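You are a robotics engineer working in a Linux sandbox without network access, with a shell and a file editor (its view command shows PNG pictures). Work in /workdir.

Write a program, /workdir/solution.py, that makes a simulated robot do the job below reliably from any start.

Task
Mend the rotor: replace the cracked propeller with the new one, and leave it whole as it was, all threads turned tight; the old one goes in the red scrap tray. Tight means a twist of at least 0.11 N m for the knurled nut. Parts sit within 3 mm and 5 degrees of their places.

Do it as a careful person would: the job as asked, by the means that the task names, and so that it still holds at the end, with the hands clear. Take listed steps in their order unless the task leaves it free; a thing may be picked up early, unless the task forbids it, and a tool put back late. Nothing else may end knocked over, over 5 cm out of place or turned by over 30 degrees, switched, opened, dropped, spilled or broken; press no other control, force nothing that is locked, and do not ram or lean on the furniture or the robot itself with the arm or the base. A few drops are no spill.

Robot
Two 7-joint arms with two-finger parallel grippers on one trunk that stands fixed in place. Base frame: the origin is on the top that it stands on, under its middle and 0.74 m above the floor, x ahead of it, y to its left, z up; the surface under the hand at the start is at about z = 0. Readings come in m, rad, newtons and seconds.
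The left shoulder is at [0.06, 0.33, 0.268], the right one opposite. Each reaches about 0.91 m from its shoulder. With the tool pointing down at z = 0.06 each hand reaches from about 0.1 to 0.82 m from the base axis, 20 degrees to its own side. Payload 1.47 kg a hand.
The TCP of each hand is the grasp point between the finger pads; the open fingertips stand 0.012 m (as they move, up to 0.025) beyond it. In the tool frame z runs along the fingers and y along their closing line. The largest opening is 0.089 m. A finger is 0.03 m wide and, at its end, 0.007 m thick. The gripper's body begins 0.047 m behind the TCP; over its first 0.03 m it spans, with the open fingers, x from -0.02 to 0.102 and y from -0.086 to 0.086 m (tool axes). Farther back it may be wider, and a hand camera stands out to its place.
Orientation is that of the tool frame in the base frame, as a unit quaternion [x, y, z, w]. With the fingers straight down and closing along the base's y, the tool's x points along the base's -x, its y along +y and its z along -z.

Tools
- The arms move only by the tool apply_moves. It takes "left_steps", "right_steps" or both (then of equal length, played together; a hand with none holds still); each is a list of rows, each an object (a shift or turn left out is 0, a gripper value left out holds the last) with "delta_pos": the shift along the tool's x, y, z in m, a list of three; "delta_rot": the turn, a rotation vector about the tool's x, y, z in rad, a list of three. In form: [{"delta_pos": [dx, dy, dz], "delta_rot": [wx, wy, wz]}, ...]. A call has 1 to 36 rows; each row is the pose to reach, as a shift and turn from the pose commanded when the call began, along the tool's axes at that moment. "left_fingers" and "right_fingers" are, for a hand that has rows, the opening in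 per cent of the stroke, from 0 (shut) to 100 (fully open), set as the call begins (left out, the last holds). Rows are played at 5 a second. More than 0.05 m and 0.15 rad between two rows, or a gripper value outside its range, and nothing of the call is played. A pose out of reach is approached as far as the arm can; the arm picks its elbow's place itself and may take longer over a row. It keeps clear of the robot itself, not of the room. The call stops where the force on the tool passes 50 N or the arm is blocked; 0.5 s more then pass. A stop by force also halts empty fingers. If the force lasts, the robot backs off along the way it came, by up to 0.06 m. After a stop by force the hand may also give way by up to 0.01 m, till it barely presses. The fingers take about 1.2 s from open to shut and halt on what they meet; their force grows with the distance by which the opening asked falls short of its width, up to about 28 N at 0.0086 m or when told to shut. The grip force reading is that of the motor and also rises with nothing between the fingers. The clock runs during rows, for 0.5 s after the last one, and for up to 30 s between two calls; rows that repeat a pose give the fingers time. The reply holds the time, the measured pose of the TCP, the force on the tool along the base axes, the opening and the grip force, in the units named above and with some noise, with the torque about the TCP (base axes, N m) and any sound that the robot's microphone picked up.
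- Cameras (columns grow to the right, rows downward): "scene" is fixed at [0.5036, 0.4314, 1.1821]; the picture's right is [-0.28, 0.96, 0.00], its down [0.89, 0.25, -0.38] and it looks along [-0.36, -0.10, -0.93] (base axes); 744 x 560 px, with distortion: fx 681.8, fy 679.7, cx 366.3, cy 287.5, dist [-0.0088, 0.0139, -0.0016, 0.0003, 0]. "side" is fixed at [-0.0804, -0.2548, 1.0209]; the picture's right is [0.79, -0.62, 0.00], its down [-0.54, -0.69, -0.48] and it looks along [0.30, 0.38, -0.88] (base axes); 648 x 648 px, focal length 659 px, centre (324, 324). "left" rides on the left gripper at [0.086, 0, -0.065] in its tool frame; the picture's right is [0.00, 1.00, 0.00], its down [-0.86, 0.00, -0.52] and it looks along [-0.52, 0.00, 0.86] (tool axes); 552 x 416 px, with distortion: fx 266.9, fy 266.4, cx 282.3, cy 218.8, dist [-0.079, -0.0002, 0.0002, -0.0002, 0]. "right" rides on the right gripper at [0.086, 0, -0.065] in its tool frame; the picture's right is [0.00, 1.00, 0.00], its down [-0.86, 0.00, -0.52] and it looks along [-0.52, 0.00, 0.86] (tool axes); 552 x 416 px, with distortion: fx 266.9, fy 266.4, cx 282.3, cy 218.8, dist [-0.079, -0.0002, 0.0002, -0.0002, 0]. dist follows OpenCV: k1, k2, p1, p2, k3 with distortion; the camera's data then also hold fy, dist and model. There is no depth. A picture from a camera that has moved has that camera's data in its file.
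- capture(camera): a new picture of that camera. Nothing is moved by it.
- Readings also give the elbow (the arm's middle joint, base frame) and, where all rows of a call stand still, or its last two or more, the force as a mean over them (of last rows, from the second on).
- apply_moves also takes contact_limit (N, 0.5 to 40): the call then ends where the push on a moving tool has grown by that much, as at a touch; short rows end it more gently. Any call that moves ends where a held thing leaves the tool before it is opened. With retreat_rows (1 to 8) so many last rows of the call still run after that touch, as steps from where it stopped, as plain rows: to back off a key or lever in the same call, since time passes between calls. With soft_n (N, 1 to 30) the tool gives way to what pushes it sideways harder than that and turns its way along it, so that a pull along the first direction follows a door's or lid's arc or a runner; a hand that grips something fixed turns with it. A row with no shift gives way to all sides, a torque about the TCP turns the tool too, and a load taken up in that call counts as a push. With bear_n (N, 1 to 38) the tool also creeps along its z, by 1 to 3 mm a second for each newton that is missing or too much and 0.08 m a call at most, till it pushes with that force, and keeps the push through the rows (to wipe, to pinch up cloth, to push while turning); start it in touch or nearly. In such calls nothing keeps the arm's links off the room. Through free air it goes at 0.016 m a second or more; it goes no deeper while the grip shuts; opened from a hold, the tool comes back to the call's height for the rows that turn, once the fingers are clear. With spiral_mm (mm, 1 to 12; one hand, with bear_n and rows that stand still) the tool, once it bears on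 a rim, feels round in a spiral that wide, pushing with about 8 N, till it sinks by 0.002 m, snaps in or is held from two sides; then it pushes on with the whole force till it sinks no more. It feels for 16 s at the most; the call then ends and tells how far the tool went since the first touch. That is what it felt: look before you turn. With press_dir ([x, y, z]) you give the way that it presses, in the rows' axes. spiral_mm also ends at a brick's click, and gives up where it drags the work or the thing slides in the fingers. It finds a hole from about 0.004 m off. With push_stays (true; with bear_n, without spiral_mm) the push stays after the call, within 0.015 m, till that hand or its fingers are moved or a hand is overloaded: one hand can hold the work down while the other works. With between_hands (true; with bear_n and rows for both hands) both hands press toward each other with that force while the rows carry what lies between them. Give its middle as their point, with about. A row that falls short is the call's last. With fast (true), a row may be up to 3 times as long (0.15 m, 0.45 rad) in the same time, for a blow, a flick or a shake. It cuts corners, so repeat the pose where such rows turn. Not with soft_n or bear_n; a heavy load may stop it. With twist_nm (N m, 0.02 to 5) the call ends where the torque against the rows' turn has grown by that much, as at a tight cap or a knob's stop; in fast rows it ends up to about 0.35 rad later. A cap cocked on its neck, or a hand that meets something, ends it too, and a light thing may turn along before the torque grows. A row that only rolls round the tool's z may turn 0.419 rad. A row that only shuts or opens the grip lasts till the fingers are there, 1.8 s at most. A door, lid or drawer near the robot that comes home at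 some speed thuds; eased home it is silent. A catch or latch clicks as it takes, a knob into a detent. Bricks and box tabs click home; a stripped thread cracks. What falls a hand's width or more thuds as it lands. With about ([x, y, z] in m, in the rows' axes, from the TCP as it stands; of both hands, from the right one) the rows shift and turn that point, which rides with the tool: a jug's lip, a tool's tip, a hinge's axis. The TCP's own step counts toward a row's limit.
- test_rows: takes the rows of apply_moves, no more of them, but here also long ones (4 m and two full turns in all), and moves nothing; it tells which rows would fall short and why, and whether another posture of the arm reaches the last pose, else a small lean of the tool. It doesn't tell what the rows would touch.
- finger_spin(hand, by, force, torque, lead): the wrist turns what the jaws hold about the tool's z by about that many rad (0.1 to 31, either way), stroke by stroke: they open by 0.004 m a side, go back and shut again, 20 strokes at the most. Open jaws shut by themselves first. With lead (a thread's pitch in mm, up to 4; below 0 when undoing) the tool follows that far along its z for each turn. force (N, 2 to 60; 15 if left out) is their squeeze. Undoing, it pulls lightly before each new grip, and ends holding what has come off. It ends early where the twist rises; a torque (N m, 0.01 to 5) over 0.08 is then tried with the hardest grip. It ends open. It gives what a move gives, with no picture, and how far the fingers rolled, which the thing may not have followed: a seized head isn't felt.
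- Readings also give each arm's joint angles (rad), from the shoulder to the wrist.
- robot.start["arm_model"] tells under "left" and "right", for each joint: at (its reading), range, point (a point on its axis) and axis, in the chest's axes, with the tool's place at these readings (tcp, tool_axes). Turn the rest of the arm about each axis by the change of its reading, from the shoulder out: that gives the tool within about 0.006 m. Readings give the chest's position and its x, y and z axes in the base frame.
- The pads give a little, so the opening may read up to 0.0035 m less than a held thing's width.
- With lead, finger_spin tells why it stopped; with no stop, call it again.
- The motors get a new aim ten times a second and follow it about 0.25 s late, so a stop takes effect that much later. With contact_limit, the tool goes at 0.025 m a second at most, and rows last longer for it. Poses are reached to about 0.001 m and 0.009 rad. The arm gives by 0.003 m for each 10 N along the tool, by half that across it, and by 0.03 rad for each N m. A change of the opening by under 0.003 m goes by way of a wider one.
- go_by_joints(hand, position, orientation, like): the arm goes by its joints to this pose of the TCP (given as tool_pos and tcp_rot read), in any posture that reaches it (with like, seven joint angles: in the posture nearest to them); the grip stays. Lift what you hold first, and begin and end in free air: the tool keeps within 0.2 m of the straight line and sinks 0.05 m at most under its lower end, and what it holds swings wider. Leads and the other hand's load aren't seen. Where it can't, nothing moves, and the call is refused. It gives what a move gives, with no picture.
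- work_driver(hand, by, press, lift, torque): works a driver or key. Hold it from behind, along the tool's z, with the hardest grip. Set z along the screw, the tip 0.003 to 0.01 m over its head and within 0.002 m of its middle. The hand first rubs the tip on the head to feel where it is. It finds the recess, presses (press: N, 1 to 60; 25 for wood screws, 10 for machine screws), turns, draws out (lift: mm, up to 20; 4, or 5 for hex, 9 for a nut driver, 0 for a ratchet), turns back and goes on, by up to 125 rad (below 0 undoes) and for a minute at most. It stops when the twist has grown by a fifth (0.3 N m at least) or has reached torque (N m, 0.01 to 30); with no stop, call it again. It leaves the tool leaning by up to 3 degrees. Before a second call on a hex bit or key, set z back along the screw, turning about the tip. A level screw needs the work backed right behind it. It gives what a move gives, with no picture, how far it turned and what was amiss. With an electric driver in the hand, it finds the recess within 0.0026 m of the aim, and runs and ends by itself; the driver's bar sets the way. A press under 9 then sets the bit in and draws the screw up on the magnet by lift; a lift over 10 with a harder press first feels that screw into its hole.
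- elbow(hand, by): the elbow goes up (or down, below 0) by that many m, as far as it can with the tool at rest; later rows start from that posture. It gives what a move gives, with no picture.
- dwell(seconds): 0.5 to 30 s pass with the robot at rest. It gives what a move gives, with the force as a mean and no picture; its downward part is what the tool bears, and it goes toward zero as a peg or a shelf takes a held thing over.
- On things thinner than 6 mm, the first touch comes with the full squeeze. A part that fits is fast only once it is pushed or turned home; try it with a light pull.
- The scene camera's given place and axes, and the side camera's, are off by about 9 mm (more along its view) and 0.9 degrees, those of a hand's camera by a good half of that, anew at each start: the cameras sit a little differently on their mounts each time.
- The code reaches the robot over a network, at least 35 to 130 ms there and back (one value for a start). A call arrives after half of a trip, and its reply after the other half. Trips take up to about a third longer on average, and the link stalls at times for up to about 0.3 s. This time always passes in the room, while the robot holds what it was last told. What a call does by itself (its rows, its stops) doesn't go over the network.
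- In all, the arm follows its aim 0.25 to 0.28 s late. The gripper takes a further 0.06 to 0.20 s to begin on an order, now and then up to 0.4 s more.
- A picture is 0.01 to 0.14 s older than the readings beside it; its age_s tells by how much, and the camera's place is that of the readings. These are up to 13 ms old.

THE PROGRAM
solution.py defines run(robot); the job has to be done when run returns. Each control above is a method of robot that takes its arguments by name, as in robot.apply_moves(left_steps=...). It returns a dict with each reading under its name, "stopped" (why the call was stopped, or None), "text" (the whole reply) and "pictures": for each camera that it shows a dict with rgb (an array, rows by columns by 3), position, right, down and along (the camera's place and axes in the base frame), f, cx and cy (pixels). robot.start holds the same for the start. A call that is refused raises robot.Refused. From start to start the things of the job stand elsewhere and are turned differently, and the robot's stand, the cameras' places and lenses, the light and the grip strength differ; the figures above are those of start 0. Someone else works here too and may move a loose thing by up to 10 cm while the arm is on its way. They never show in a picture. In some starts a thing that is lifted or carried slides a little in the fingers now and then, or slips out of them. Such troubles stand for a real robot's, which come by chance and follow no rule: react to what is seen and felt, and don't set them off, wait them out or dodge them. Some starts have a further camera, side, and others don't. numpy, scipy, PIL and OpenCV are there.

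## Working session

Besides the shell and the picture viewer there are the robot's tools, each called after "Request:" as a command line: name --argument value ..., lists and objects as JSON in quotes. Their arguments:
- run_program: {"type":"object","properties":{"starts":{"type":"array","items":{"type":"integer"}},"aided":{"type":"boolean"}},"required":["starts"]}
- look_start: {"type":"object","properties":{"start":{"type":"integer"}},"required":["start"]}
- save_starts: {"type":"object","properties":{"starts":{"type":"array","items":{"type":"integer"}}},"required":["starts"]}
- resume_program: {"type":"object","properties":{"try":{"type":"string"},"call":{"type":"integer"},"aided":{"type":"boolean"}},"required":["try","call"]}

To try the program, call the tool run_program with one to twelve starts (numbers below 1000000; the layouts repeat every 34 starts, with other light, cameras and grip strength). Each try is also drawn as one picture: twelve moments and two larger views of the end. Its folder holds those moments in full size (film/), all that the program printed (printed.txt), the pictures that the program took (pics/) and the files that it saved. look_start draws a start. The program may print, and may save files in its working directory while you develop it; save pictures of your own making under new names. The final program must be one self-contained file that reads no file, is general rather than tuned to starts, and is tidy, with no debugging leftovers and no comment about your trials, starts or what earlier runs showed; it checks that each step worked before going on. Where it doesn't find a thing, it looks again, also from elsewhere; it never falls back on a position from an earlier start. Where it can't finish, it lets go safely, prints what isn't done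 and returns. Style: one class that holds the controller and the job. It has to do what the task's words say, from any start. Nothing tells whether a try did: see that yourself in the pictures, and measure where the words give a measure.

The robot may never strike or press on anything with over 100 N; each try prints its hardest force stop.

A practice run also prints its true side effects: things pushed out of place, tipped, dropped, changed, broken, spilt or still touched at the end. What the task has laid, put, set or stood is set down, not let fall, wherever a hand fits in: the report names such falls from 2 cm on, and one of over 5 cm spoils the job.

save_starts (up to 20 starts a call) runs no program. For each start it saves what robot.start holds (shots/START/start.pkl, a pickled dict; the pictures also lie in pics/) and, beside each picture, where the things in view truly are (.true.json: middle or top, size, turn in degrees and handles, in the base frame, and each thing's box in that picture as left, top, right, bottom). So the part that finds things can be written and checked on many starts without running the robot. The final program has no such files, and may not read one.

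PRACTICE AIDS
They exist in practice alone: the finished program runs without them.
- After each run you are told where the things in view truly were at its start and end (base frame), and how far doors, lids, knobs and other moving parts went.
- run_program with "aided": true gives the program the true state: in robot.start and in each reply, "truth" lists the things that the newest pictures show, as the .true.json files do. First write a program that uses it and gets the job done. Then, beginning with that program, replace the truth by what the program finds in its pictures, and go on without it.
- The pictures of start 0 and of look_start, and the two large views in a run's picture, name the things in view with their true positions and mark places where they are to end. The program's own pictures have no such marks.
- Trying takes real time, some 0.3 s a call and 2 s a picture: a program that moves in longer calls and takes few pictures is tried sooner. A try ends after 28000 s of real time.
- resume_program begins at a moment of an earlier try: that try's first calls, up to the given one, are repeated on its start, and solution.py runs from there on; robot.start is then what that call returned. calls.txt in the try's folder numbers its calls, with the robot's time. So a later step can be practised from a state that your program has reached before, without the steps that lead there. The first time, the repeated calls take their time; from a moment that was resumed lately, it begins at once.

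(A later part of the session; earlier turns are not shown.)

```bash
cd /workdir; sed -n 1,400p src/d_job.py
```

```text
    # Finding things

    def fixed_views(self):
        return [self.look(camera) for camera in self.robot.start['pictures'] if camera not in self.base]

    def look_round(self):
        """Turn the raised hand on the spot and look to four sides."""
        azimuth = bearing(self.tcp() - [*self.base[self.hand], 0])
        views = []
        for turn in np.copysign(1, self.pose()[3] - azimuth) * np.array([2.35, 0.8, -0.8, -2.35]):
            if self.possible([self.pose(heading=azimuth + turn)]):
                self.move(self.pose(heading=azimuth + turn), hold=2)
                views.append(self.look())
        return views

    def survey(self):
        """Find the rotor, share out the work, clear the helper away and find the other things."""
        views = [self.develop(*shot) for shot in self.robot.start['pictures'].items()]
        for view in views:
            self.chart(view)
        for self.hand, z in (('left', 0.42), ('right', 0.33)):
            self.rise(z)
            azimuth = bearing(self.tcp()[:2] - self.base[self.hand])
            self.move(self.pose(heading=azimuth + np.clip(self.pose()[3] - azimuth, -2.7, 2.7)))
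            self.home[self.hand] = (self.pose(), self.state[f'{self.hand}_joint angles'])
        for self.hand in ('right', 'left'):
            views += self.look_round() + self.fixed_views()
            score, self.rotor = max((self.spot_rotor(view) for view in views), key=itemgetter(0))
            if score > 0.6:
                break
        else:
            raise RuntimeError('the rotor is not in sight')
        self.inner = min(self.base, key=lambda hand: distance(self.rotor, self.base[hand]))
        right_fits = self.reach_margin('right', self.rotor) > -0.025
        self.fitter, self.helper = ('right', 'left') if right_fits else ('left', 'right')
        self.face_rotor()
        self.hand = self.helper
        self.use(self.fitter)
        views += self.fixed_views()
        for name in (NEW, 'tray'):
            found = [(*self.spot([view], name, self.rotor, 0.6), view.camera in self.base) for view in views]
            score, place, _ = max(found, key=lambda entry: entry[0] + 0.04 * entry[2])
            self.places[name] = place if score > 0.6 else self.search(name)[0]

    def face_rotor(self):
        across = self.rotor[2] + np.pi / 2
        outward = bearing(self.rotor[:2] - self.base[self.inner])
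        self.front = outward + wrap(across - outward, np.pi)

    def look_over(self, point):
        """Views all round from over a point, or from as near to it as the hand works well."""
        base = self.base[self.hand]
        azimuth = bearing(point[:2] - base)
        stand = base + unit(azimuth) * np.clip(distance(point, base), 0.4, 0.62)
        with suppress(RuntimeError):
            self.rise()
            self.fingers(STROKE)
            self.approach([self.pose_at(stand, HIGH, azimuth + turn) for turn in (0, 1.5, -1.5)])
            return self.look_round()
        return []

    def look_for(self, name, point):
        """The score, place and floor of a thing's likeliest sighting round a point."""
        views, found = self.look_over(point), [(0.0, None, None)]
        for floor in FLOORS if name in self.astray and name not in NUTS else [0.0]:
            score, place = self.spot(views, name, point, 0.25, floor) if views else (0.0, None)
            found.append((score - floor, place, floor))
        return max(found, key=itemgetter(0))

    def search(self, name):
        """Look for a thing where it was and round about; give its place and the floor that it lies on."""
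        last, found = self.places.get(name, self.rotor)[:2], []
        for point in (last, *(last + 0.25 * unit(self.front + np.arange(4) * np.pi / 2))):
            found.append(self.look_for(name, point))
            if found[-1][0] > 0.6:
                self.places[name] = found[-1][1]
                break
        score, place, floor = max(found, key=itemgetter(0))
        if score < 0.35:
            raise RuntimeError(f'the {name} is not in sight')
        return place, floor

    def see_below(self, name):
        """Look for a thing under the hand and note its place."""
        view, last = self.look(), self.places[name]
        place = self.measure(view, name, last)
        if place is None and name not in NUTS:
            score, rough = self.spot([view], name, last, 0.13)
            if score > 0.6:
                rough[2] = last[2] if PARTS[name].turn is None else last[2] + wrap(rough[2] - last[2], np.pi)
                place = self.measure(view, name, rough, slack=0.06)
                self.places[name] = rough
                if place is None and distance(rough, last) > 0.02:
                    raise RuntimeError(f'the {name} has moved')
        if place is None:
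            self.lose(name, 'does not show where it was')
        if name == NEW:
            self.stripes.append(self.stripe(view, place))
        self.places[name] = place
        return place

    def gauge_rotor(self):
        """Check the fitter's camera on the spinner, which also tells just where that is."""
        self.fingers(SPINNER.gape)
        self.approach([self.pose_at(self.rotor, z, self.front) for z in (0.26, 0.2)])
        score, place = self.spot_rotor(self.look())
        if score < 0.6:
            raise RuntimeError('the rotor does not show under the hand')
        self.rotor = place
        self.face_rotor()
        self.approach([self.pose_at(place, 0.22, self.front)])

        def find(view):
            dome = self.outline(view, SPINNER, place, SPINNER.seat)
            return None if dome is None else dome[None, :2]

        heights = (0.23, 0.23, 0.17, 0.17, 0.17)
        self.rotor = self.calibrate(find, place, SPINNER.seat + SPINNER.waist, [0], heights, 1.0)

    def gauge_pair(self, place, z):
        """Check the hand's camera on two holes a stud spacing apart, and give their place."""
        return self.calibrate(lambda view: self.hole_pair(view, place, z, 0.02), place, z,
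                              [-STUD_OFFSET, STUD_OFFSET], z + np.array([0.09, 0.09, 0.05, 0.05, 0.05]), 0.4)

    def gauge_studs(self):
        self.use(self.fitter)
        self.fingers(SPINNER.gape)
        self.approach([self.pose_at(self.rotor, LOW, self.front)])
        self.rotor = self.gauge_pair(self.rotor, NUT.seat + NUT.height)
        self.face_rotor()

    # Handling parts on the bench

    def grips(self, name, place, floor=0.0):
        """Poses that hold a part at a place, the freest first."""
        part, offset = PARTS[name], self.grip_offset(name)
        if part.turn is None:
            turns = np.array([0, 1, -1, 2, -2, 3, -3, 4, -4]) * np.pi / 6
        else:
            turns = part.turn + np.array([0, np.pi])
        poses = np.array([self.pose_at(place[:2] - offset * unit(heading), floor + part.grip, heading)
                          for heading in place[2] + turns])
        cost = -np.minimum(self.clearance(poses, name), 0.015)
        if part.turn is not None:
            cost += 0.001 * np.abs(poses[:, 3] - self.pose()[3])
        return poses[np.argsort(cost.round(5), kind='stable')]

    def grip_offset(self, name):
        return self.hub_offset if PARTS[name] is PROPELLER and self.hand == self.fitter else 0.0

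    def over(self, place, name, height):
        """The pose nearest in heading to the present one that holds a part at a place."""
        part, heading = PARTS[name], self.pose()[3]
        if part.turn is not None:
            heading += wrap(place[2] + part.turn - heading, np.pi)
        return np.array([*(place[:2] - self.grip_offset(name) * unit(heading)), height, heading])

    def descend(self, z):
        """Go straight down to a height, the last bit slowly; tell whether a touch stopped that early."""
        if not self.play(self.line(self.pose(), self.pose(z + 0.004), 0.03, 1), contact_limit=5):
            return True
        for _ in range(3):
            if self.feel(z, 4) or abs(self.tcp()[2] - z) < 0.0012:
                break
            self.aim[self.hand][0][2] = self.tcp()[2]
        return False

    def grasp(self, name, floor):
        """Shut the fingers on a part that stands at that floor."""
        gape = self.opening()
        self.fingers(0)
        if not self.holds(name):
            self.fingers(gape)
            self.lose(name, 'is not between the fingers')
        self.load, self.lift = name, self.tcp()[2] - floor

    def pull(self, height, force):
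        """Draw the gripped part straight up, and let go of it if it holds fast."""
        name, z = self.load, self.pose()[2]
        if self.feel(z + height, force):
            self.feel(z, 3)
            self.release()
            raise RuntimeError(f'the {name} does not come off')

    def release(self):
        name, self.load = self.load, None
        self.fingers(self.opening() + 0.018 if name in self.astray else PARTS[name].gape)

    def hand_for(self, place, hand):
        """That hand, unless a place is beyond its reach and less so for the other."""
        return max(self.base, key=lambda each: (min(self.access(each, place), 0), each == hand))

    def bearer(self, name):
        """The hand that takes a part to where it is to end."""
        return self.hand_for(self.places['tray'], self.fitter) if name == OLD else self.fitter

    def pick_up(self, name):
        """Pick a part up from the bench, with its bearer if that reaches."""
        part = PARTS[name]
        for _ in range(3):
            self.use(self.hand_for(self.places[name], self.bearer(name)))
            self.rise()
            self.fingers(part.gape)
            pose = self.approach(self.grips(name, self.places[name]))
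            place = self.see_below(name)
            if apart(self.over(place, name, pose[2]), pose) < 0.025:
                break
        else:
            raise RuntimeError(f'the {name} does not stay in one place')
        if self.hand not in self.mount and part is PROPELLER:
            place = self.places[name] = self.gauge_pair(place, part.height)
            self.move(self.pose(heading=pose[3]))
        self.move(self.over(place, name, part.height + 0.055), hold=2, contact_limit=5)
        if distance(self.see_below(name), place) > 0.012:
            raise RuntimeError(f'the {name} has moved')
        self.move(self.over(self.places[name], name, part.height + 0.055), hold=2)
        if self.descend(part.grip):
            self.lose(name, 'is hemmed in')
        self.grasp(name, 0.0)
        self.ahead = self.sight_load()[0]
        if part is PROPELLER:
            self.draw_out(self.places[name])
        self.rise()

    def draw_out(self, place):
        """Slide a gripped propeller lengthwise from under the rotor's cable, if it lies there."""
        shift = self.drawn_out(place)[:2] - place[:2]
        if shift.any():
            self.move(self.pose() + [0, 0, 0.003, 0])
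            self.move(self.pose() + [*shift, 0, 0], contact_limit=5)

    def lower(self, floor):
        """Lower the load till it touches; tell whether that was at the floor. A fallen part hangs anyhow."""
        z, fallen = floor + self.lift, self.load in self.astray
        if self.play(self.line(self.pose(), self.pose(z + SLIDE), 0.03, 1), contact_limit=4):
            landed = self.feel(z - 0.035, 3) or fallen and self.feel(floor, 3)
        else:
            landed = fallen
        if not landed:
            self.rise()
        return landed

    def set_down(self, lean=0.0):
        """Set the load down on the bench under the hand."""
        name, pose = self.load, self.pose()
        self.tip(lean)
        if not self.lower(0.0):
            self.empty[0.0][distance(self.cells, pose) < 0.03] = False
            raise RuntimeError(f'the {name} did not come to rest on the bench')
        self.release()
        self.places[name] = self.place_at(pose, name)

    def park(self):
        """Set the load down on the open bench, within its bearer's reach, and see that it lies there."""
        name = self.load
        places = self.free_places(name, {self.hand, self.bearer(name)})
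        self.approach([pose for place in places for pose in self.grips(name, place)[:2]])
        self.set_down()
        self.move(self.pose(PARTS[name].height + 0.055), hold=2)
        if name not in self.astray:
            self.see_below(name)
        self.rise()

    def take(self, name):
        """Get a part from the bench into its bearer's hand; the other hand helps if need be."""
        if name in self.astray:
            self.retrieve(name)
        for _ in range(6):
            if not self.load:
                self.pick_up(name)
            if self.hand != self.bearer(name):
                self.park()
            elif name == NEW and np.mean(self.stripes[-2:]) < 0.38:
                self.flip(name)
            else:
                return
        raise RuntimeError(f'the {name} stays out of reach or upside down')

    def flip(self, name):
        """Turn the gripped propeller over: the hands lie level and face each other, and it changes hands.

        Only the inner arm slides in and out, as the other has the end of the bench behind it.
        """
        giver, taker = self.fitter, self.helper
        across = np.sign(self.base[taker][1])
        back = np.sign(self.base[self.inner][1]) * np.array([0, 0.16, 0, 0])
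        poses = {giver: np.array([*MEETING, across * np.pi / 2]) + 0.4 * back}
        poses[taker] = poses[giver] + [0, across * (2 * self.lift - PROPELLER.height - 0.002),
                                       np.copysign(FINGER + 0.004, self.hub_offset), -across * np.pi]
        poses[self.inner] += back
        self.approach([poses[giver]])
        self.tip(np.pi / 2)
        self.hand, self.load = taker, None
        try:
            self.go_by_joints(self.home[taker][1])
            self.fingers(SPINNER.gape)
            self.approach([poses[taker]])
            self.tip(np.pi / 2)
            self.hand = self.inner
            self.move(self.pose() - back, hold=2, contact_limit=5)
            self.hand = taker
            self.fingers(0)
        finally:
            self.hand = taker
            holder, other = (taker, giver) if self.holds(name) else (giver, taker)
            self.hand = other
            self.fingers(SPINNER.gape)
            self.hand = self.inner
            if self.lean[self.inner]:
                self.move(np.array([*poses[self.inner][:3], self.pose()[3]]))
            self.hand = other
            self.rest()
            self.hand, self.load = holder, name
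        self.tip(0.0)

    # Parts that have gone astray

    def retrieve(self, name):
        """Fetch a fallen part and lay it on the open bench, the right way up."""
        self.grope(name)
        part, width = PARTS[name], self.opening()
        unsteady = part is PLATE or part is SPINNER and width < part.span - 0.004
        if part is NUT:
            self.stand_up(name)
        elif part is SPINNER and width > part.gape:
            self.turn_over(name)
        elif unsteady and len(stations := self.tipping_poses(name)):
            self.approach(stations)
            self.set_down(0.5)                           # aslant, so that it cannot stay on end
        else:
            self.park()
        self.astray.remove(name)

    def locate(self, name):
        """The place and the floor of a fallen part, and how it is to be gripped."""
        part, last, tray = PARTS[name], self.places[name], self.places['tray']
        if part is NUT and not self.misses and distance(last, self.stud(name)) < 0.005:
            return last, PIN_TOP, part                   # it may have dropped back on its stud
        if part is NUT and distance(last, self.rotor) < 0.25 and self.look_for(name, last)[0] < 0.6:
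            self.wipe_base()
        place, floor = self.search(name)
        self.use(self.hand_for(place, self.hand))
        if distance(place, self.rotor) < 0.035:
            return place, max(floor - FLOORS[1], part.seat), part
        in_line = within(place[:2], self.rotor, PROPELLER.length, 0.036)
        if {OLD, NEW} & self.mounted and in_line and floor < 0.03:
            raise RuntimeError(f'the {name} lies under a blade')
        lengthwise = abs(wrap(place[2] - tray[2], np.pi)) < 0.3
        if name == OLD and distance(tray, place) < TRAY.width / 2 and lengthwise:
            place = self.draw_from_wall(place, tray)
        if part is SPINNER and (way := self.hollow_side(self.look_over(place), place)) is not None:
            place = self.places[name] = np.array([*place[:2], bearing(-way)])
            part = BOWL
        return place, max(floor - FLOORS[1], 0.0), part

    @staticmethod
    def gapes(part, place, poses):
        """The openings that go round a fallen part; the plate can also be gripped across."""
        if part is NUT and poses[..., 2].min() > NUT_GRIP:
            return np.array(NUT_GAPE)
        across = (part is PLATE) & (np.abs(np.cos(poses[..., 3] - place[2])) > 0.7)
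        return np.where(across, PROPELLER.gape, part.gape)

    def gropes(self, name, place, floor, part):
        """Poses round a fallen part, first those that go down freely, last those that have missed it."""
        count = 12 if part.turn is None else 4 if part is PLATE else 2
        headings = place[2] + (part.turn or 0.0) + np.arange(count) * 2 * np.pi / count
        offsets = np.array([0, 0.008, -0.008, 0.015, -0.015]) * (2.5 if part is PROPELLER else 1)
        poses = np.array([self.pose_at(place[:2] - offset * unit(heading), floor + part.grip, heading)
                          for offset, heading in product(offsets, headings)])
        gapes = self.gapes(part, place, poses)
        gaps = [self.clearance(poses + [0, 0, up, 0], name, gapes) for up in (0, 0.012, 0.03)]
        cost = 0.0056 * (distance(poses, place) / offsets.max()) ** 2 - 0.1 * gapes
        cost -= np.minimum(gaps, 0.012).mean(axis=0)
        for miss in self.misses:
            alike = np.abs(wrap(poses[:, 3] - miss[3], np.pi)) < 0.6
            cost += 0.02 * (alike & (distance(poses, miss) < 0.006))
        return poses[np.argsort(cost + 0.0002 * np.abs(poses[:, 3] - self.pose()[3]))[:24]]

    def grope(self, name):
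        """Find a fallen part, go down round it as far as a touch allows and lift it."""
        place, floor, part = self.locate(name)
        self.rise()
        self.fingers(part.gape)
        pose = self.approach(self.gropes(name, place, floor, part))
        self.misses.append(pose)
        self.fingers(float(self.gapes(part, place, pose)))
        self.descend(pose[2] - 0.004)
        if name in NUTS and self.tcp()[2] > pose[2] + 0.01:
            raise RuntimeError(f'the {name} is hemmed in')
        self.grasp(name, floor - 0.012)
        if floor == PIN_TOP and self.nut_is_fast():
            self.leave_mounted()
            raise RuntimeError(f'the {name} has caught its thread')
        self.pull(0.03, 8)
        self.misses.clear()

    def wipe(self, point, shift, floor):
        """Lower the shut fingertips to just over a floor and draw what they meet along a shift."""
        self.fingers(0)
```

```bash
cd /workdir; sed -n 400,800p src/d_job.py; cat src/harness.py
```

```text
        self.fingers(0)
        poses = np.array([self.pose_at(point, floor + NUT.grip, bearing(shift) + turn)
                          for turn in (np.pi / 2, -np.pi / 2)])
        self.approach(poses[np.argsort(-self.clearance(poses + [*shift, 0.03, 0]))])
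        options = {'bear_n': 4} if self.descend(floor + NUT.grip) else {'contact_limit': 5}
        self.play(self.line(self.pose(), self.pose() + [*shift, 0, 0], 0.004, 1), **options)
        self.rise()

    def wipe_base(self):
        """Clear the corners of the rotor's shiny base, on which a nut hardly shows."""
        self.use(self.fitter)
        for way in unit(self.front + (np.arange(4) + 0.5) * np.pi / 2):
            with suppress(RuntimeError):
                self.wipe(self.rotor[:2] + 0.056 * way, 0.05 * way, BASE_HEIGHT - 0.002)

    def draw_from_wall(self, place, tray):
        """Slide the old propeller to the middle of the tray, where the fingers fit; give its place."""
        aside = unit(tray[2] + np.pi / 2)
        shift = aside * ((tray - place)[:2] @ aside)
        if np.linalg.norm(shift) > 0.008:
            self.wipe(place[:2] + 0.1 * shift, shift, 0.0)
        return place + [*shift, 0]

    def turn_over(self, name):
        """Lay the spinner, held across its rim, with its hollow facing back, and tip it onto that."""
        turn = self.pose()[3] - self.places[name][2]
        laid = self.approach([self.pose_at(pose, BOWL.grip, pose[3] + turn)
                              for pose in self.tipping_poses(name)])
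        self.set_down()
        station = self.approach([self.pose_at(laid, BOWL.grip, laid[3] - turn)])
        self.tip_over(name, station[3], station)
        self.rise()

    def squeeze(self, heading, z):
        """Centre the nut under the hand between the fingers and give its width."""
        self.move(self.pose(0.055))
        self.roll(self.pose(heading=heading), wait=2, opening=SPINNER.gape)
        self.descend(z)
        self.fingers(0)
        width = self.opening()
        self.fingers(SPINNER.gape)
        return width

    def stand_up(self, name):
        """Set a nut down and tip it over till it is round to the touch and its wide end is up."""
        station = self.approach(self.tipping_poses(name))
        self.set_down()
        for _ in range(8):
            heading = station[3]
            across = heading + np.pi / 2 * (1, -1)[np.argmax(self.room_to_turn(self.pose(NUT.grip), name))]
            widths = np.array([self.squeeze(each, NUT.grip - 0.003) for each in (heading, across)])
            if widths.min() < 0.005:
                break
            amiss = np.abs(widths - NUT.span + PAD_GIVE)
            if amiss.max() < 0.0012 and self.squeeze(across, NUT.grip + 0.006) > 0.018:
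                return self.rise()
            self.tip_over(name, across if amiss[1] < amiss[0] - 0.001 else heading, station)
        raise RuntimeError(f'the {name} does not stand upright')

    def tip_over(self, name, heading, station):
        """Grip a part leaning one way and set it down leaning far the other: it falls on its next face."""
        first, z, height, held = TIPPING[name]
        middle = self.pose(height)[:3]
        self.move(self.pose(z))
        self.roll(self.pose(heading=heading))
        self.tip(first)
        tcp = middle - pointing_down(heading, first) @ held
        self.move(np.array([*tcp[:2], z, heading]), hold=2)
        self.descend(tcp[2])
        self.grasp(name, 0.0)
        self.move(self.pose(z))
        self.tip(0.0)
        self.move(np.array([*station[:2], z, station[3]]))
        self.set_down(FAR_LEAN)
        self.places[name][:2] += (pointing_down(station[3], FAR_LEAN) @ held)[:2]
        self.move(self.pose(z + 0.01))
        self.tip(0.0)
        self.move(np.array([*self.places[name][:2], *self.pose()[2:]]))

    # Work on the rotor

    def stud(self, name):
        return shifted(self.rotor, STUD_OFFSET * (2 * NUTS.index(name) - 1))[:2]

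    def lift_off(self, name):
        """Grip the spinner, the plate or the propeller and draw it straight up off the rotor."""
        part = PARTS[name]
        self.use(self.fitter)
        self.rise()
        self.fingers(part.gape)
        headings, z = self.front + np.array(part.approaches), part.seat + part.grip
        offsets = (0.0, 0.006, 0.011, -0.006, -0.011) if part is PROPELLER else (0.0,)
        pose = self.approach([self.pose_at(self.rotor[:2] - offset * unit(heading), z, heading)
                              for offset, heading in product(offsets, headings)])
        if part is PROPELLER:
            self.hub_offset = float((self.rotor[:2] - pose[:2]) @ unit(pose[3]))
        self.rotor_grips[NEW if name == OLD else name] = pose
        self.descend(pose[2])
        self.grasp(name, part.seat)
        self.pull(0.014 if part is SPINNER else 0.036, 25)
        self.mounted.remove(name)

    def reach_nut(self, name):
        """Hover over a stud; give the least and the greatest heading that the hand has room for."""
        stud = self.stud(name)
        pose = self.approach([self.pose_at(stud, NUT_GRIP, self.front)])
        limits = []
        for side in (-1, 1):
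            turns = (turn for turn in np.arange(1.5, 0.2, -0.15)
                     if self.possible([pose, *(pose + [0, 0, up, side * (turn + 0.1)] for up in (0, 0.012))]))
            limits.append(pose[3] + side * next(turns, 0.0))
        if limits[1] - limits[0] < 0.8:
            raise RuntimeError(f'there is no room to turn the {name}')
        return limits

    def spin(self, by, force, torque):
        """Turn a nut with the wrist's own strokes; tell whether the twist rose to that torque."""
        self.state = self.robot.finger_spin(hand=self.hand, by=by, force=force, torque=torque,
                                            lead=1 if by > 0 else -1)
        self.aim[self.hand], self.trust[self.hand] = self.measured(self.hand), 0
        return 'rose to the torque' in self.state['text']

    def grip_nut(self, name):
        self.play([self.pose()] * 4, 0)
        width = self.opening()
        if abs(width - NUT.span + PAD_GIVE) > 0.003:
            if width < 0.01:                             # it has left its stud
                self.mounted.remove(name)
                self.places[name] = np.array([*self.stud(name), self.front])
            self.fingers(NUT_GAPE)
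            self.lose(name, 'is not between the fingers')

    def nut_is_fast(self):
        """Try the gripped nut with a light pull."""
        return self.feel(self.pose()[2] + 0.006, 5)

    def straddle(self, name):
        """Lower the open fingers round a nut on its stud; give the range of headings."""
        self.use(self.fitter)
        self.rise()
        self.fingers(NUT_GAPE)
        limits = self.reach_nut(name)
        self.move(self.pose(NUT_GRIP + 0.02), hold=2)
        if self.descend(NUT_GRIP):
            raise RuntimeError(f'the fingers did not go round the {name}')
        return limits

    def unscrew(self, name):
        least, most = self.straddle(name)
        start, turned = np.array([*self.stud(name), NUT_GRIP, least]), 0.0
        self.roll(start)
        while turned < 10 * 2 * np.pi:
            self.grip_nut(name)
            self.roll(self.pose(heading=most))
            turned += most - least
            if turned > 4.5 * 2 * np.pi and not self.nut_is_fast():
                self.load, self.lift = name, self.tcp()[2] - 0.006 - STUD_TOP
                self.mounted.remove(name)
                return
            stuck = abs(self.state[f'{self.hand}_moment'][2]) > 0.1
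            self.roll(start, wait=3, opening=NUT_GAPE)
            if stuck and turned < 2 * np.pi:
                self.spin(-1.0, 60, 0.5)
                self.fingers(NUT_GAPE)
                self.move(start, hold=2)
        raise RuntimeError(f'the {name} does not come off')

    def sight_load(self):
        """How far ahead of the TCP and aside the hand's camera shows the load's middle."""
        name = self.load
        if name == 'spinner':                            # its knob is hidden; it centres itself
            return np.zeros(2)
        view = self.look()
        floor = view.position[2] - EYE_ABOVE - self.lift
        slack = 0.005 if name in NUTS else 0.02
        place = self.measure(view, name, self.place_at(self.pose(), name), floor, slack)
        if place is None:
            self.lose(name, 'does not sit well in the fingers')
        axes = pointing_down(bearing(view.axes[0]) + np.pi / 2)[:2, :2]
        return (place[:2] - view.position[:2]) @ axes + [EYE_AHEAD, 0]

    def line_up(self, target, top):
        """Hold the load just over a top, in line with the target.

        If it seems to have come clearly nearer the camera since it was gripped, it has slid down.
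        """
        self.move(self.pose(top + SLIDE + self.lift), hold=2, contact_limit=4)
        ahead, aside = self.sight_load()
        if abs(ahead - self.ahead) < 0.002:
            self.ahead = (self.ahead + ahead) / 2
        elif ahead > self.ahead:
            depth = EYE_ABOVE + self.lift - PARTS[self.load].height
            self.lift += depth * (ahead - self.ahead) / (EYE_AHEAD - ahead)
        pose = self.pose()
        pose[:2] = target[:2] - pointing_down(pose[3])[:2, :2] @ [self.ahead, aside]
        self.move(pose, hold=2)

    def fit(self, name):
        """Put the propeller, the plate or the spinner on the rotor and push it home."""
        part = PARTS[name]
        self.take(name)
        self.approach([self.rotor_grips[name]])
        self.line_up(self.rotor, NUT.seat + NUT.height if part is SPINNER else PIN_TOP)
        home, self.sounds = part.seat + self.lift, []

        def is_home():
            if part is SPINNER:
                return 'snap' in str(self.sounds) and self.tcp()[2] < home + SLIDE
            return abs(self.tcp()[2] - home) < 0.0025

        self.feel(home - 0.004, 4)
        if not is_home() or self.tcp()[2] > home + 0.0015:
            self.play([self.pose()] * 5, bear_n=10, spiral_mm=4)
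        if not is_home():
            self.pull(0.035, 25)
            raise RuntimeError(f'the {name} did not go home')
        self.leave_mounted()

    def leave_mounted(self):
        """Let go of a part that now sits on the rotor."""
        name, self.load = self.load, None
        self.mounted.add(name)
        self.astray.discard(name)
        del self.places[name]
        self.fingers(NUT_GAPE if name in NUTS else PARTS[name].gape)

    def start_thread(self, name, least, most):
        self.move(self.pose(PIN_TOP + SLIDE + self.lift), contact_limit=4)
        self.roll(self.pose(heading=most))
        self.line_up(self.stud(name), STUD_TOP)
        if not self.feel(STUD_TOP + self.lift - 0.005, 2.5):
            self.lose(name, 'missed its stud')
        self.roll(self.pose(heading=least), bear_n=3)
        if not self.nut_is_fast():
            self.lose(name, 'did not take the thread')
        self.turned[name] = most - least
        self.leave_mounted()

    def screw_on(self, name):
        """Run a nut down its stud till it seats."""
        if name not in self.mounted:
            self.take(name)
            least, most = self.reach_nut(name)
            self.start_thread(name, least, most)
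            self.move(self.pose(0.106), hold=2)
            self.move(np.array([*self.stud(name), *self.pose()[2:]]), hold=2)
        else:
            least, most = self.straddle(name)
        start = np.array([*self.stud(name), NUT_GRIP, most])
        while self.turned[name] < 1.5 * THREAD:
            self.roll(start, wait=3, opening=NUT_GAPE)
            self.grip_nut(name)
            seated = not self.roll(self.pose(heading=least), twist_nm=0.08)
            self.turned[name] += most - self.pose()[3]
            if seated:
                break
        self.fingers(NUT_GAPE)
        if not 0.7 * THREAD < self.turned[name] < 1.5 * THREAD:
            self.take_off(name)
            raise RuntimeError(f'the {name} did not run down its thread')

    def tighten(self, name):
        least, most = self.straddle(name)
        for torque in TIGHT:
            self.roll(self.pose(heading=most))
            if self.spin(min(1.5, most - least), 30, torque):
                return
        raise RuntimeError(f'the {name} is not tight yet')

    # The job

    def take_off(self, name):
        """Take a part off and park it; the old propeller stays in a hand that reaches the tray."""
        if name in self.mounted:
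            (self.unscrew if name in NUTS else self.lift_off)(name)
        elif name in self.astray and name != OLD:
            self.grope(name)
        if self.load and (name != OLD or self.bearer(OLD) != self.fitter):
            self.park()

    def make_room(self):
        """Keep a place free where the old propeller can go from one hand to the other."""
        if self.bearer(OLD) != self.fitter:
            self.places[OLD] = self.free_places(OLD, self.base)[0]

    def scrap(self):
        """Lay the old propeller in the tray, which is looked at crosswise so that both ends show."""
        if 'tray' in self.astray:
            self.places['tray'] = self.search('tray')[0]
            self.astray.remove('tray')
        self.take(OLD)
        tray = self.places['tray']
        headings = (tray[2] + np.pi / 2, tray[2] - np.pi / 2)
        poses = np.array([self.pose_at(tray[:2] + back * unit(heading), LOW, heading)
                          for back, heading in product((0, 0.05, 0.1), headings)])
        self.approach(poses[np.argsort(-np.minimum(self.clearance(poses), 0.03), kind='stable')])
        tray = self.see_below('tray')
        self.approach(self.grips(OLD, tray, TRAY.floor))
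        if not self.lower(TRAY.floor):
            raise RuntimeError('the old propeller did not go into the tray')
        self.release()
        self.places[OLD] = tray
        self.move(self.pose(0.08), hold=2)
        place = self.measure(self.look(), OLD, tray, TRAY.floor)
        if place is None or not all(within(shifted(place, side * PROPELLER.length)[:2], tray,
                                           TRAY.length, TRAY.width) for side in (-0.5, 0.5)):
            raise RuntimeError('the old propeller does not lie in the tray')
        self.rise()

    def persist(self, step, *arguments):
        """Do a step, starting it over with an empty hand after each setback."""
        for tries in range(1, TRIES + 1):
            try:
                if tries > 1 and self.load:
                    self.park()
                return step(*arguments)
            except self.setbacks as setback:
                if tries == TRIES:
                    raise
                print(f'Trying again: {setback}.')

    def stripping(self, propeller):
        return [(f'take off the {name}', self.take_off, name) for name in (*NUTS, 'plate', propeller)]

    def building(self):
        return [*((f'fit the {name}', self.fit, name) for name in (NEW, 'plate')),
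                *((f'screw on the {name}', self.screw_on, name) for name in NUTS),
                *((f'tighten the {name}', self.tighten, name) for name in NUTS),
                ('fit the spinner', self.fit, 'spinner')]

    def steps(self):
        return [('find the rotor, the new propeller and the tray', self.survey),
                ('measure the rotor', self.gauge_rotor),
                ('make room on the bench', self.make_room),
                ('take off the spinner', self.take_off, 'spinner'),
                ('measure the studs', self.gauge_studs),
                *self.stripping(OLD),
                ('scrap the cracked propeller', self.scrap),
                *self.building()]

    def let_go(self):
        """Set down what the hand still holds and raise it clear of the work."""
        if self.load:
            with suppress(*self.setbacks):
                self.park()
        with suppress(*self.setbacks):
            while self.load and not self.feel(self.pose()[2] - 0.05, 3):
                pass
        with suppress(*self.setbacks):
            self.load = None
            self.fingers(min(self.opening() + 0.008, STROKE))
            self.rise(0.24)

    def run(self):
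        """Do the steps in turn.

        A part that falls as it is taken off and cannot be had waits till it is needed. If the
        building then fails, the rotor is stripped again, as its blades may hide or bar a fallen part.
        """
        steps, rebuilt = self.steps(), False
        while steps:
            _, step, *names = steps[0]
            try:
                self.persist(step, *names)
            except self.setbacks as failure:
                if step != self.take_off or names[0] not in self.astray or self.load:
                    if rebuilt or NEW not in self.mounted or names == ['spinner'] or self.load:
                        print(f'Stopped: {failure}. Not done: {"; ".join(each[0] for each in steps)}.')
                        break
                    steps[1:], rebuilt = 2 * self.stripping(NEW) + self.building(), True
            steps.pop(0)
        else:
            print('The rotor is mended and the cracked propeller lies in the scrap tray.')
        self.let_go()


def run(robot):
    RotorRepair(robot).run()


# ---- development harness (not part of the final program)
import json as _json, time as _time, traceback as _tb, pickle as _pickle
np.set_printoptions(precision=4, suppress=True, linewidth=250)
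_LOG = open('log.txt', 'w', buffering=1)
def _log(*a): print(*a, file=_LOG)
def _f(v):
    if isinstance(v, np.ndarray): return np.array2string(v, threshold=12).replace('\n', '') if v.size <= 12 else f'<{v.shape}>'
    if isinstance(v, float): return f'{v:.4f}'
    if isinstance(v, (list, tuple)): return '[' + ','.join(_f(x) for x in v[:6]) + ']'
    if isinstance(v, Record): return getattr(v, 'camera', None) or getattr(v, 'colour', '')
    if callable(v): return getattr(v, '__name__', 'fn')
    if isinstance(v, dict): return str(list(v))
    return str(v)
INJECT = None; _JOB = []; _DROPS = []
class _Proxy:
    def __init__(s, r):
        s._r = r; s.start = r.start; s.Refused = r.Refused; s.n = 0; s.truth = r.start.get('truth', []); s.t = 0; s.known = []
    def __getattr__(s, name):
        fn = getattr(s._r, name)
        def call(**kw):
            s.n += 1; job = _JOB and _JOB[0]; key = job and job.hand + '_steps'
            if (INJECT and name == 'apply_moves' and job.load and list(kw) == [key] and job.tcp()[2] > 0.15 and len(kw[key]) > 1
                    and _RNG.random() < INJECT.get(job.load.split()[-1] if 'nut' in job.load else job.load, 0) * min(len(kw[key]), 10) / 5 * 0.7 ** len(_DROPS)):
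                k = _RNG.integers(0, len(kw[key]) - 1); _DROPS.append(job.load); s.n += 2
                rows = kw[key][:k + 2]
                if k: 
                    fn(**{key: rows[:k]}); R = Rotation.from_rotvec(rows[k - 1]['delta_rot']); p0 = np.array(rows[k - 1]['delta_pos'])
                    rows = [dict(delta_pos=R.inv().apply(np.array(x['delta_pos']) - p0).tolist(), delta_rot=(R.inv() * Rotation.from_rotvec(x['delta_rot'])).as_rotvec().tolist()) for x in rows[k:]]
                else: s.n -= 1
                fn(**{key: rows, job.hand + '_fingers': min(100, 100 * (job.opening() + 0.008) / STROKE)})
                r = fn(**{key: [{}] * 8, job.hand + '_fingers': 0}); r = dict(r, stopped='injected', text=r['text'] + '\nthe held thing left the tool; the commanded pose is now the measured one')
                _log('!! INJECT', job.load); kw = dict(kw, injected=1)
            try: r = r if 'injected' in kw else fn(**kw)
            except s.Refused as e:
                _log(f'#{s.n} {name} REFUSED {e}'); raise
            h = kw.get('hand') or ('left' if 'left_steps' in kw else 'right')
            ex = [l[:260] for l in r['text'].split('\n') if not l.startswith(('left_', 'right_', 'chest', 't:', 'hardest', 'stops so', 'left joints allow', 'right joints allow'))]
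            ex = [l.replace('the force on the tool changed by as much as was asked; the commanded pose now lies on the row\'s line, as far along as the tool got', 'touch').replace('the commanded pose is now the measured one', 'c=m').replace('stopped in ', '').replace(' (right hand)', '').replace('the right tool went since the first touch', 'went') for l in ex]
            o = {k.replace('right_fingers', 'f').replace('left_fingers', 'f').replace('contact_limit', 'cl'): round(v, 2) if isinstance(v, float) else v for k, v in kw.items() if not k.endswith('steps') and k not in ('hand', 'orientation', 'like', 'position')}
            if name == 'capture':
                s.truth = r.get('truth', [])
                _log(f'#{s.n} capture {kw["camera"]}')
                now = [(t['name'], str(t.get('centre') or t.get('top')), t.get('yaw'), t.get('tilt')) for t in s.truth]
                new = [x for x in now if x not in s.known]; s.known = [x for x in s.known if x[0] not in [y[0] for y in new] or x[0] == 'knurled nut'][-30:] + new
                if new: _log('   T', *[' '.join(map(str, x)) + ';' for x in new])
            elif name == 'test_rows':
                if 'every row is in reach' not in r['text']: _log(f'#{s.n} test_rows', ex[:2])
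            else:
                s.t = r['t']; R = Rotation.from_quat(r[h + '_tcp_rot']).as_matrix()
                _log(f'#{s.n} t={r["t"]:.0f} {name[:5].replace('apply', '')}{h[0].upper()} n={len(kw.get(h + "_steps", []))}', o or '', r[h + '_tool_pos'], f'psi {np.degrees(bearing(R[:, 0])):.1f}', 'F', r[h + '_wrist_force'], 'Mz', r[h + '_moment'][2], 'op', r[h + '_opening'], ex or '', 'q', *[f'{a:.2f}' for a in r[h + '_joint angles'][:4]], 'E', *[f'{a:.2f}' for a in r[h + '_elbow']])
            return r
        return call
def _trace(cls, names):
    for name in names:
        def make(fn, name):
            def wrapped(self, *a, **k):
                if name in _ENTER: _log(f'>> {name}', *[_f(x) for x in a])
                try: r = fn(self, *a, **k)
                except Exception as e:
                    if not getattr(e, 'told', 0):
                        e.told = 1; _log(f'!! {name}: {type(e).__name__} {e}')
                    raise
                if name not in _ENTER and not (name in ('spot', 'spot_rotor') and r[0] < 0.4): _log(f'   = {name}', *[_f(x) for x in a], '->', _f(r))
                if name == 'calibrate': _log('   mount', self.mount[self.hand] * 1000)
                return r
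            return wrapped
        if hasattr(cls, name): setattr(cls, name, make(getattr(cls, name), name))
_ENTER = 'survey gauge_rotor make_room take_off gauge_studs scrap fit screw_on pick_up park use unscrew lift_off start_thread draw_out grasp lower tighten grope retrieve stand_up wipe wipe_base tip_over set_down turn_over flip draw_from_wall'.split()
_trace(RotorRepair, _ENTER + 'measure spot spot_rotor calibrate sight_load squeeze search free_places reach_nut hole_pair hollow_side locate stripe'.split())
_persist = RotorRepair.persist
def _saving(self, step, *a):
    r = _persist(self, step, *a)
    d = {k: v for k, v in self.__dict__.items() if k not in ('robot', 'cells', 'state', 'setbacks')}
    d['start'] = {k: v for k, v in self.robot.start.items() if k != 'pictures'}; d['cams'] = list(self.robot.start['pictures'])
    d.pop('steps', 0); d['_state'] = {k: v for k, v in self.state.items() if k != 'pictures'}
    d['empty'] = {z: np.packbits(e) for z, e in self.empty.items()}
    self.robot.k = getattr(self.robot, '__dict__').get('k', 0) + 1
    _pickle.dump(d, open(f'state{self.robot.k:02d}_{self.robot.n}.pkl', 'wb'))
    if self.robot.k >= STOP_AFTER: raise SystemError('stop')
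    return r
RotorRepair.persist = _saving
STOP_AFTER = 99; SEED = 0
_init = RotorRepair.__init__
def _noting(self, robot): _init(self, robot); _JOB[:] = [self]
RotorRepair.__init__ = _noting
RESUME = EXPERIMENT = None
def run(robot):
    global _RNG; _RNG = np.random.default_rng(int(abs(robot.start['pictures']['scene']['position'][0]) * 1e6) + SEED if 'scene' in robot.start.get('pictures', {}) else SEED)
    p = _Proxy(robot); t = _time.time(); c = _time.process_time()
    try:
        if RESUME:
            d = _pickle.load(open(RESUME, 'rb')); k, p.n = map(int, RESUME.split('state')[-1][:-4].split('_')); p.k = k
            p.start = dict(d.pop('start'), pictures=dict.fromkeys(d.pop('cams')))
            job = RotorRepair(p); shape = job.cells.shape[:2]
            d['empty'] = {z: np.unpackbits(e)[:shape[0] * shape[1]].reshape(shape).astype(bool) for z, e in d['empty'].items()}
            d.pop('lean'); job.__dict__.update(d); job.state = d['_state']; steps = job.steps()[k:]; job.steps = lambda: steps
            EXPERIMENT(job) if EXPERIMENT else job.run()
        else: RotorRepair(p).run()
    except SystemError: pass
    except Exception: print(_tb.format_exc()[-700:]); _log(_tb.format_exc())
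    print(f'calls {p.n} sim {p.t:.0f} real {_time.time() - t:.0f} cpu {_time.process_time() - c:.0f}')
```

```bash
cd /workdir; ls runs | tail -20; grep -n "mount\|calibrate\|hole_pair\|>> " runs/063_start2013/log.txt | head -60; cat dev/x_flip.py dev/xbase.py
```

```text
059_start120
059_start121
059_start122
059_start123
060_start120
061_start120
062_start2006
062_start2007
062_start2008
062_start2009
062_start2010
062_start2011
062_start2012
062_start2013
062_start2014
062_start2015
062_start2016
062_start2017
063_start2013
063_start2017
1:>> survey
22:>> use right
42:>> gauge_rotor
73:   = calibrate find [ 0.195  -0.15   -1.5568] 0.0800 [0] [0.2300,0.2300,0.1700,0.1700,0.1700] 1.0000 -> [ 0.1948 -0.1494 -1.5568]
74:   mount [ 0.3009  2.2217 -2.4334  3.2036 -0.6229 -0.4904]
75:>> make_room
76:>> take_off spinner
77:>> lift_off spinner
78:>> use right
83:>> grasp spinner 0.0640
86:>> park
91:>> set_down
92:>> lower 0.0000
101:>> gauge_studs
102:>> use right
109:   = hole_pair right [ 0.1948 -0.1494 -1.5568] 0.0825 0.0200 -> [[ 0.1949 -0.1296] [ 0.1952 -0.1701]]
112:   = hole_pair right [ 0.1948 -0.1494 -1.5568] 0.0825 0.0200 -> [[ 0.1956 -0.1276] [ 0.1954 -0.1685]]
115:   = hole_pair right [ 0.1948 -0.1494 -1.5568] 0.0825 0.0200 -> [[ 0.1979 -0.1293] [ 0.198  -0.1691]]
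118:   = hole_pair right [ 0.1948 -0.1494 -1.5568] 0.0825 0.0200 -> [[ 0.1963 -0.1323] [ 0.1965 -0.1717]]
121:   = hole_pair right [ 0.1948 -0.1494 -1.5568] 0.0825 0.0200 -> [[ 0.1965 -0.1262] [ 0.1967 -0.166 ]]
122:   = calibrate <lambda> [ 0.1948 -0.1494 -1.5568] 0.0825 [-0.0220,0.0220] [0.1725 0.1725 0.1325 0.1325 0.1325] 0.4000 -> [ 0.1946 -0.149  -1.5674]
123:   mount [  0.1773   4.6384 -15.8128   6.3258  -1.0365  -0.8433]
124:>> take_off first nut
125:>> unscrew first nut
126:>> use right
182:>> park
186:>> set_down
187:>> lower 0.0000
196:>> take_off second nut
197:>> unscrew second nut
198:>> use right
250:>> park
258:>> set_down
259:>> lower 0.0000
268:>> take_off plate
269:>> lift_off plate
270:>> use right
283:>> grasp plate 0.0550
286:>> park
293:>> set_down
294:>> lower 0.0000
303:>> take_off cracked propeller
304:>> lift_off cracked propeller
305:>> use right
311:>> grasp cracked propeller 0.0420
314:>> scrap
326:>> lower 0.0040
333:   = hole_pair right [0.211  0.2523 1.4068] 0.0170 0.0200 -> [[0.2077 0.2306] [0.2146 0.2738]]
336:>> fit new propeller
337:>> pick_up new propeller
338:>> use right
351:   = hole_pair right [ 0.1414 -0.5869  1.35  ] 0.0130 0.0200 -> [[ 0.1253 -0.6045] [ 0.1345 -0.5614]]
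357:   = hole_pair right [ 0.1299 -0.5829  1.3603] 0.0130 0.0200 -> None
361:>> fit new propeller
362:>> retrieve new propeller
363:>> grope new propeller
383:>> use right
392:>> grasp new propeller -0.0120
395:>> park
401:>> set_down
TRIES=3
def EXPERIMENT(job):
    job.take(NEW); job.flip(NEW); print(job.hand, job.load); job.park(); report(job,'new',('scene',None))
    job.persist(job.fit,NEW); job.rise(); report(job,'new',('scene',None)); print(np.round(job.stripes,2))

def tru(job, name):
    return [(t['name'], t.get('centre'), t['size'], t['yaw'], t.get('tilt')) for t in job.robot.truth if name in t['name']]
def drop(job, to=None, step=0.03):
    """let the load fall while moving to a pose, as a slip would"""
    name = job.load; job.load = None; here = job.pose()
    poses = job.line(here, to, step, 0.14) if to is not None else [here] * 3
    job.play(poses, job.opening() + 0.008)
    job.places[name] = job.place_at(job.pose(), name); job.astray.add(name)
def report(job, key, cams=('scene', 'side', None)):
    a = []
    for c in cams:
        if c is None or c in job.robot.start['pictures']: job.robot.capture(camera=c or job.hand); a += tru(job, key)
    a = {str(t[1]): t for t in a}
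    print(key, [(t[1], t[3], t[4]) for t in a.values()])
    return list(a.values())
def again(job):
    for k in range(4):
        try: return job.recover()
        except job.setbacks as e: print('  setback', e)
    raise SystemError
def fill_bare(job, d):
    """chart the calibrated views of the earlier try, as that try had no such map"""
    import glob, json
    job.bare[:] = np.load(d)
```

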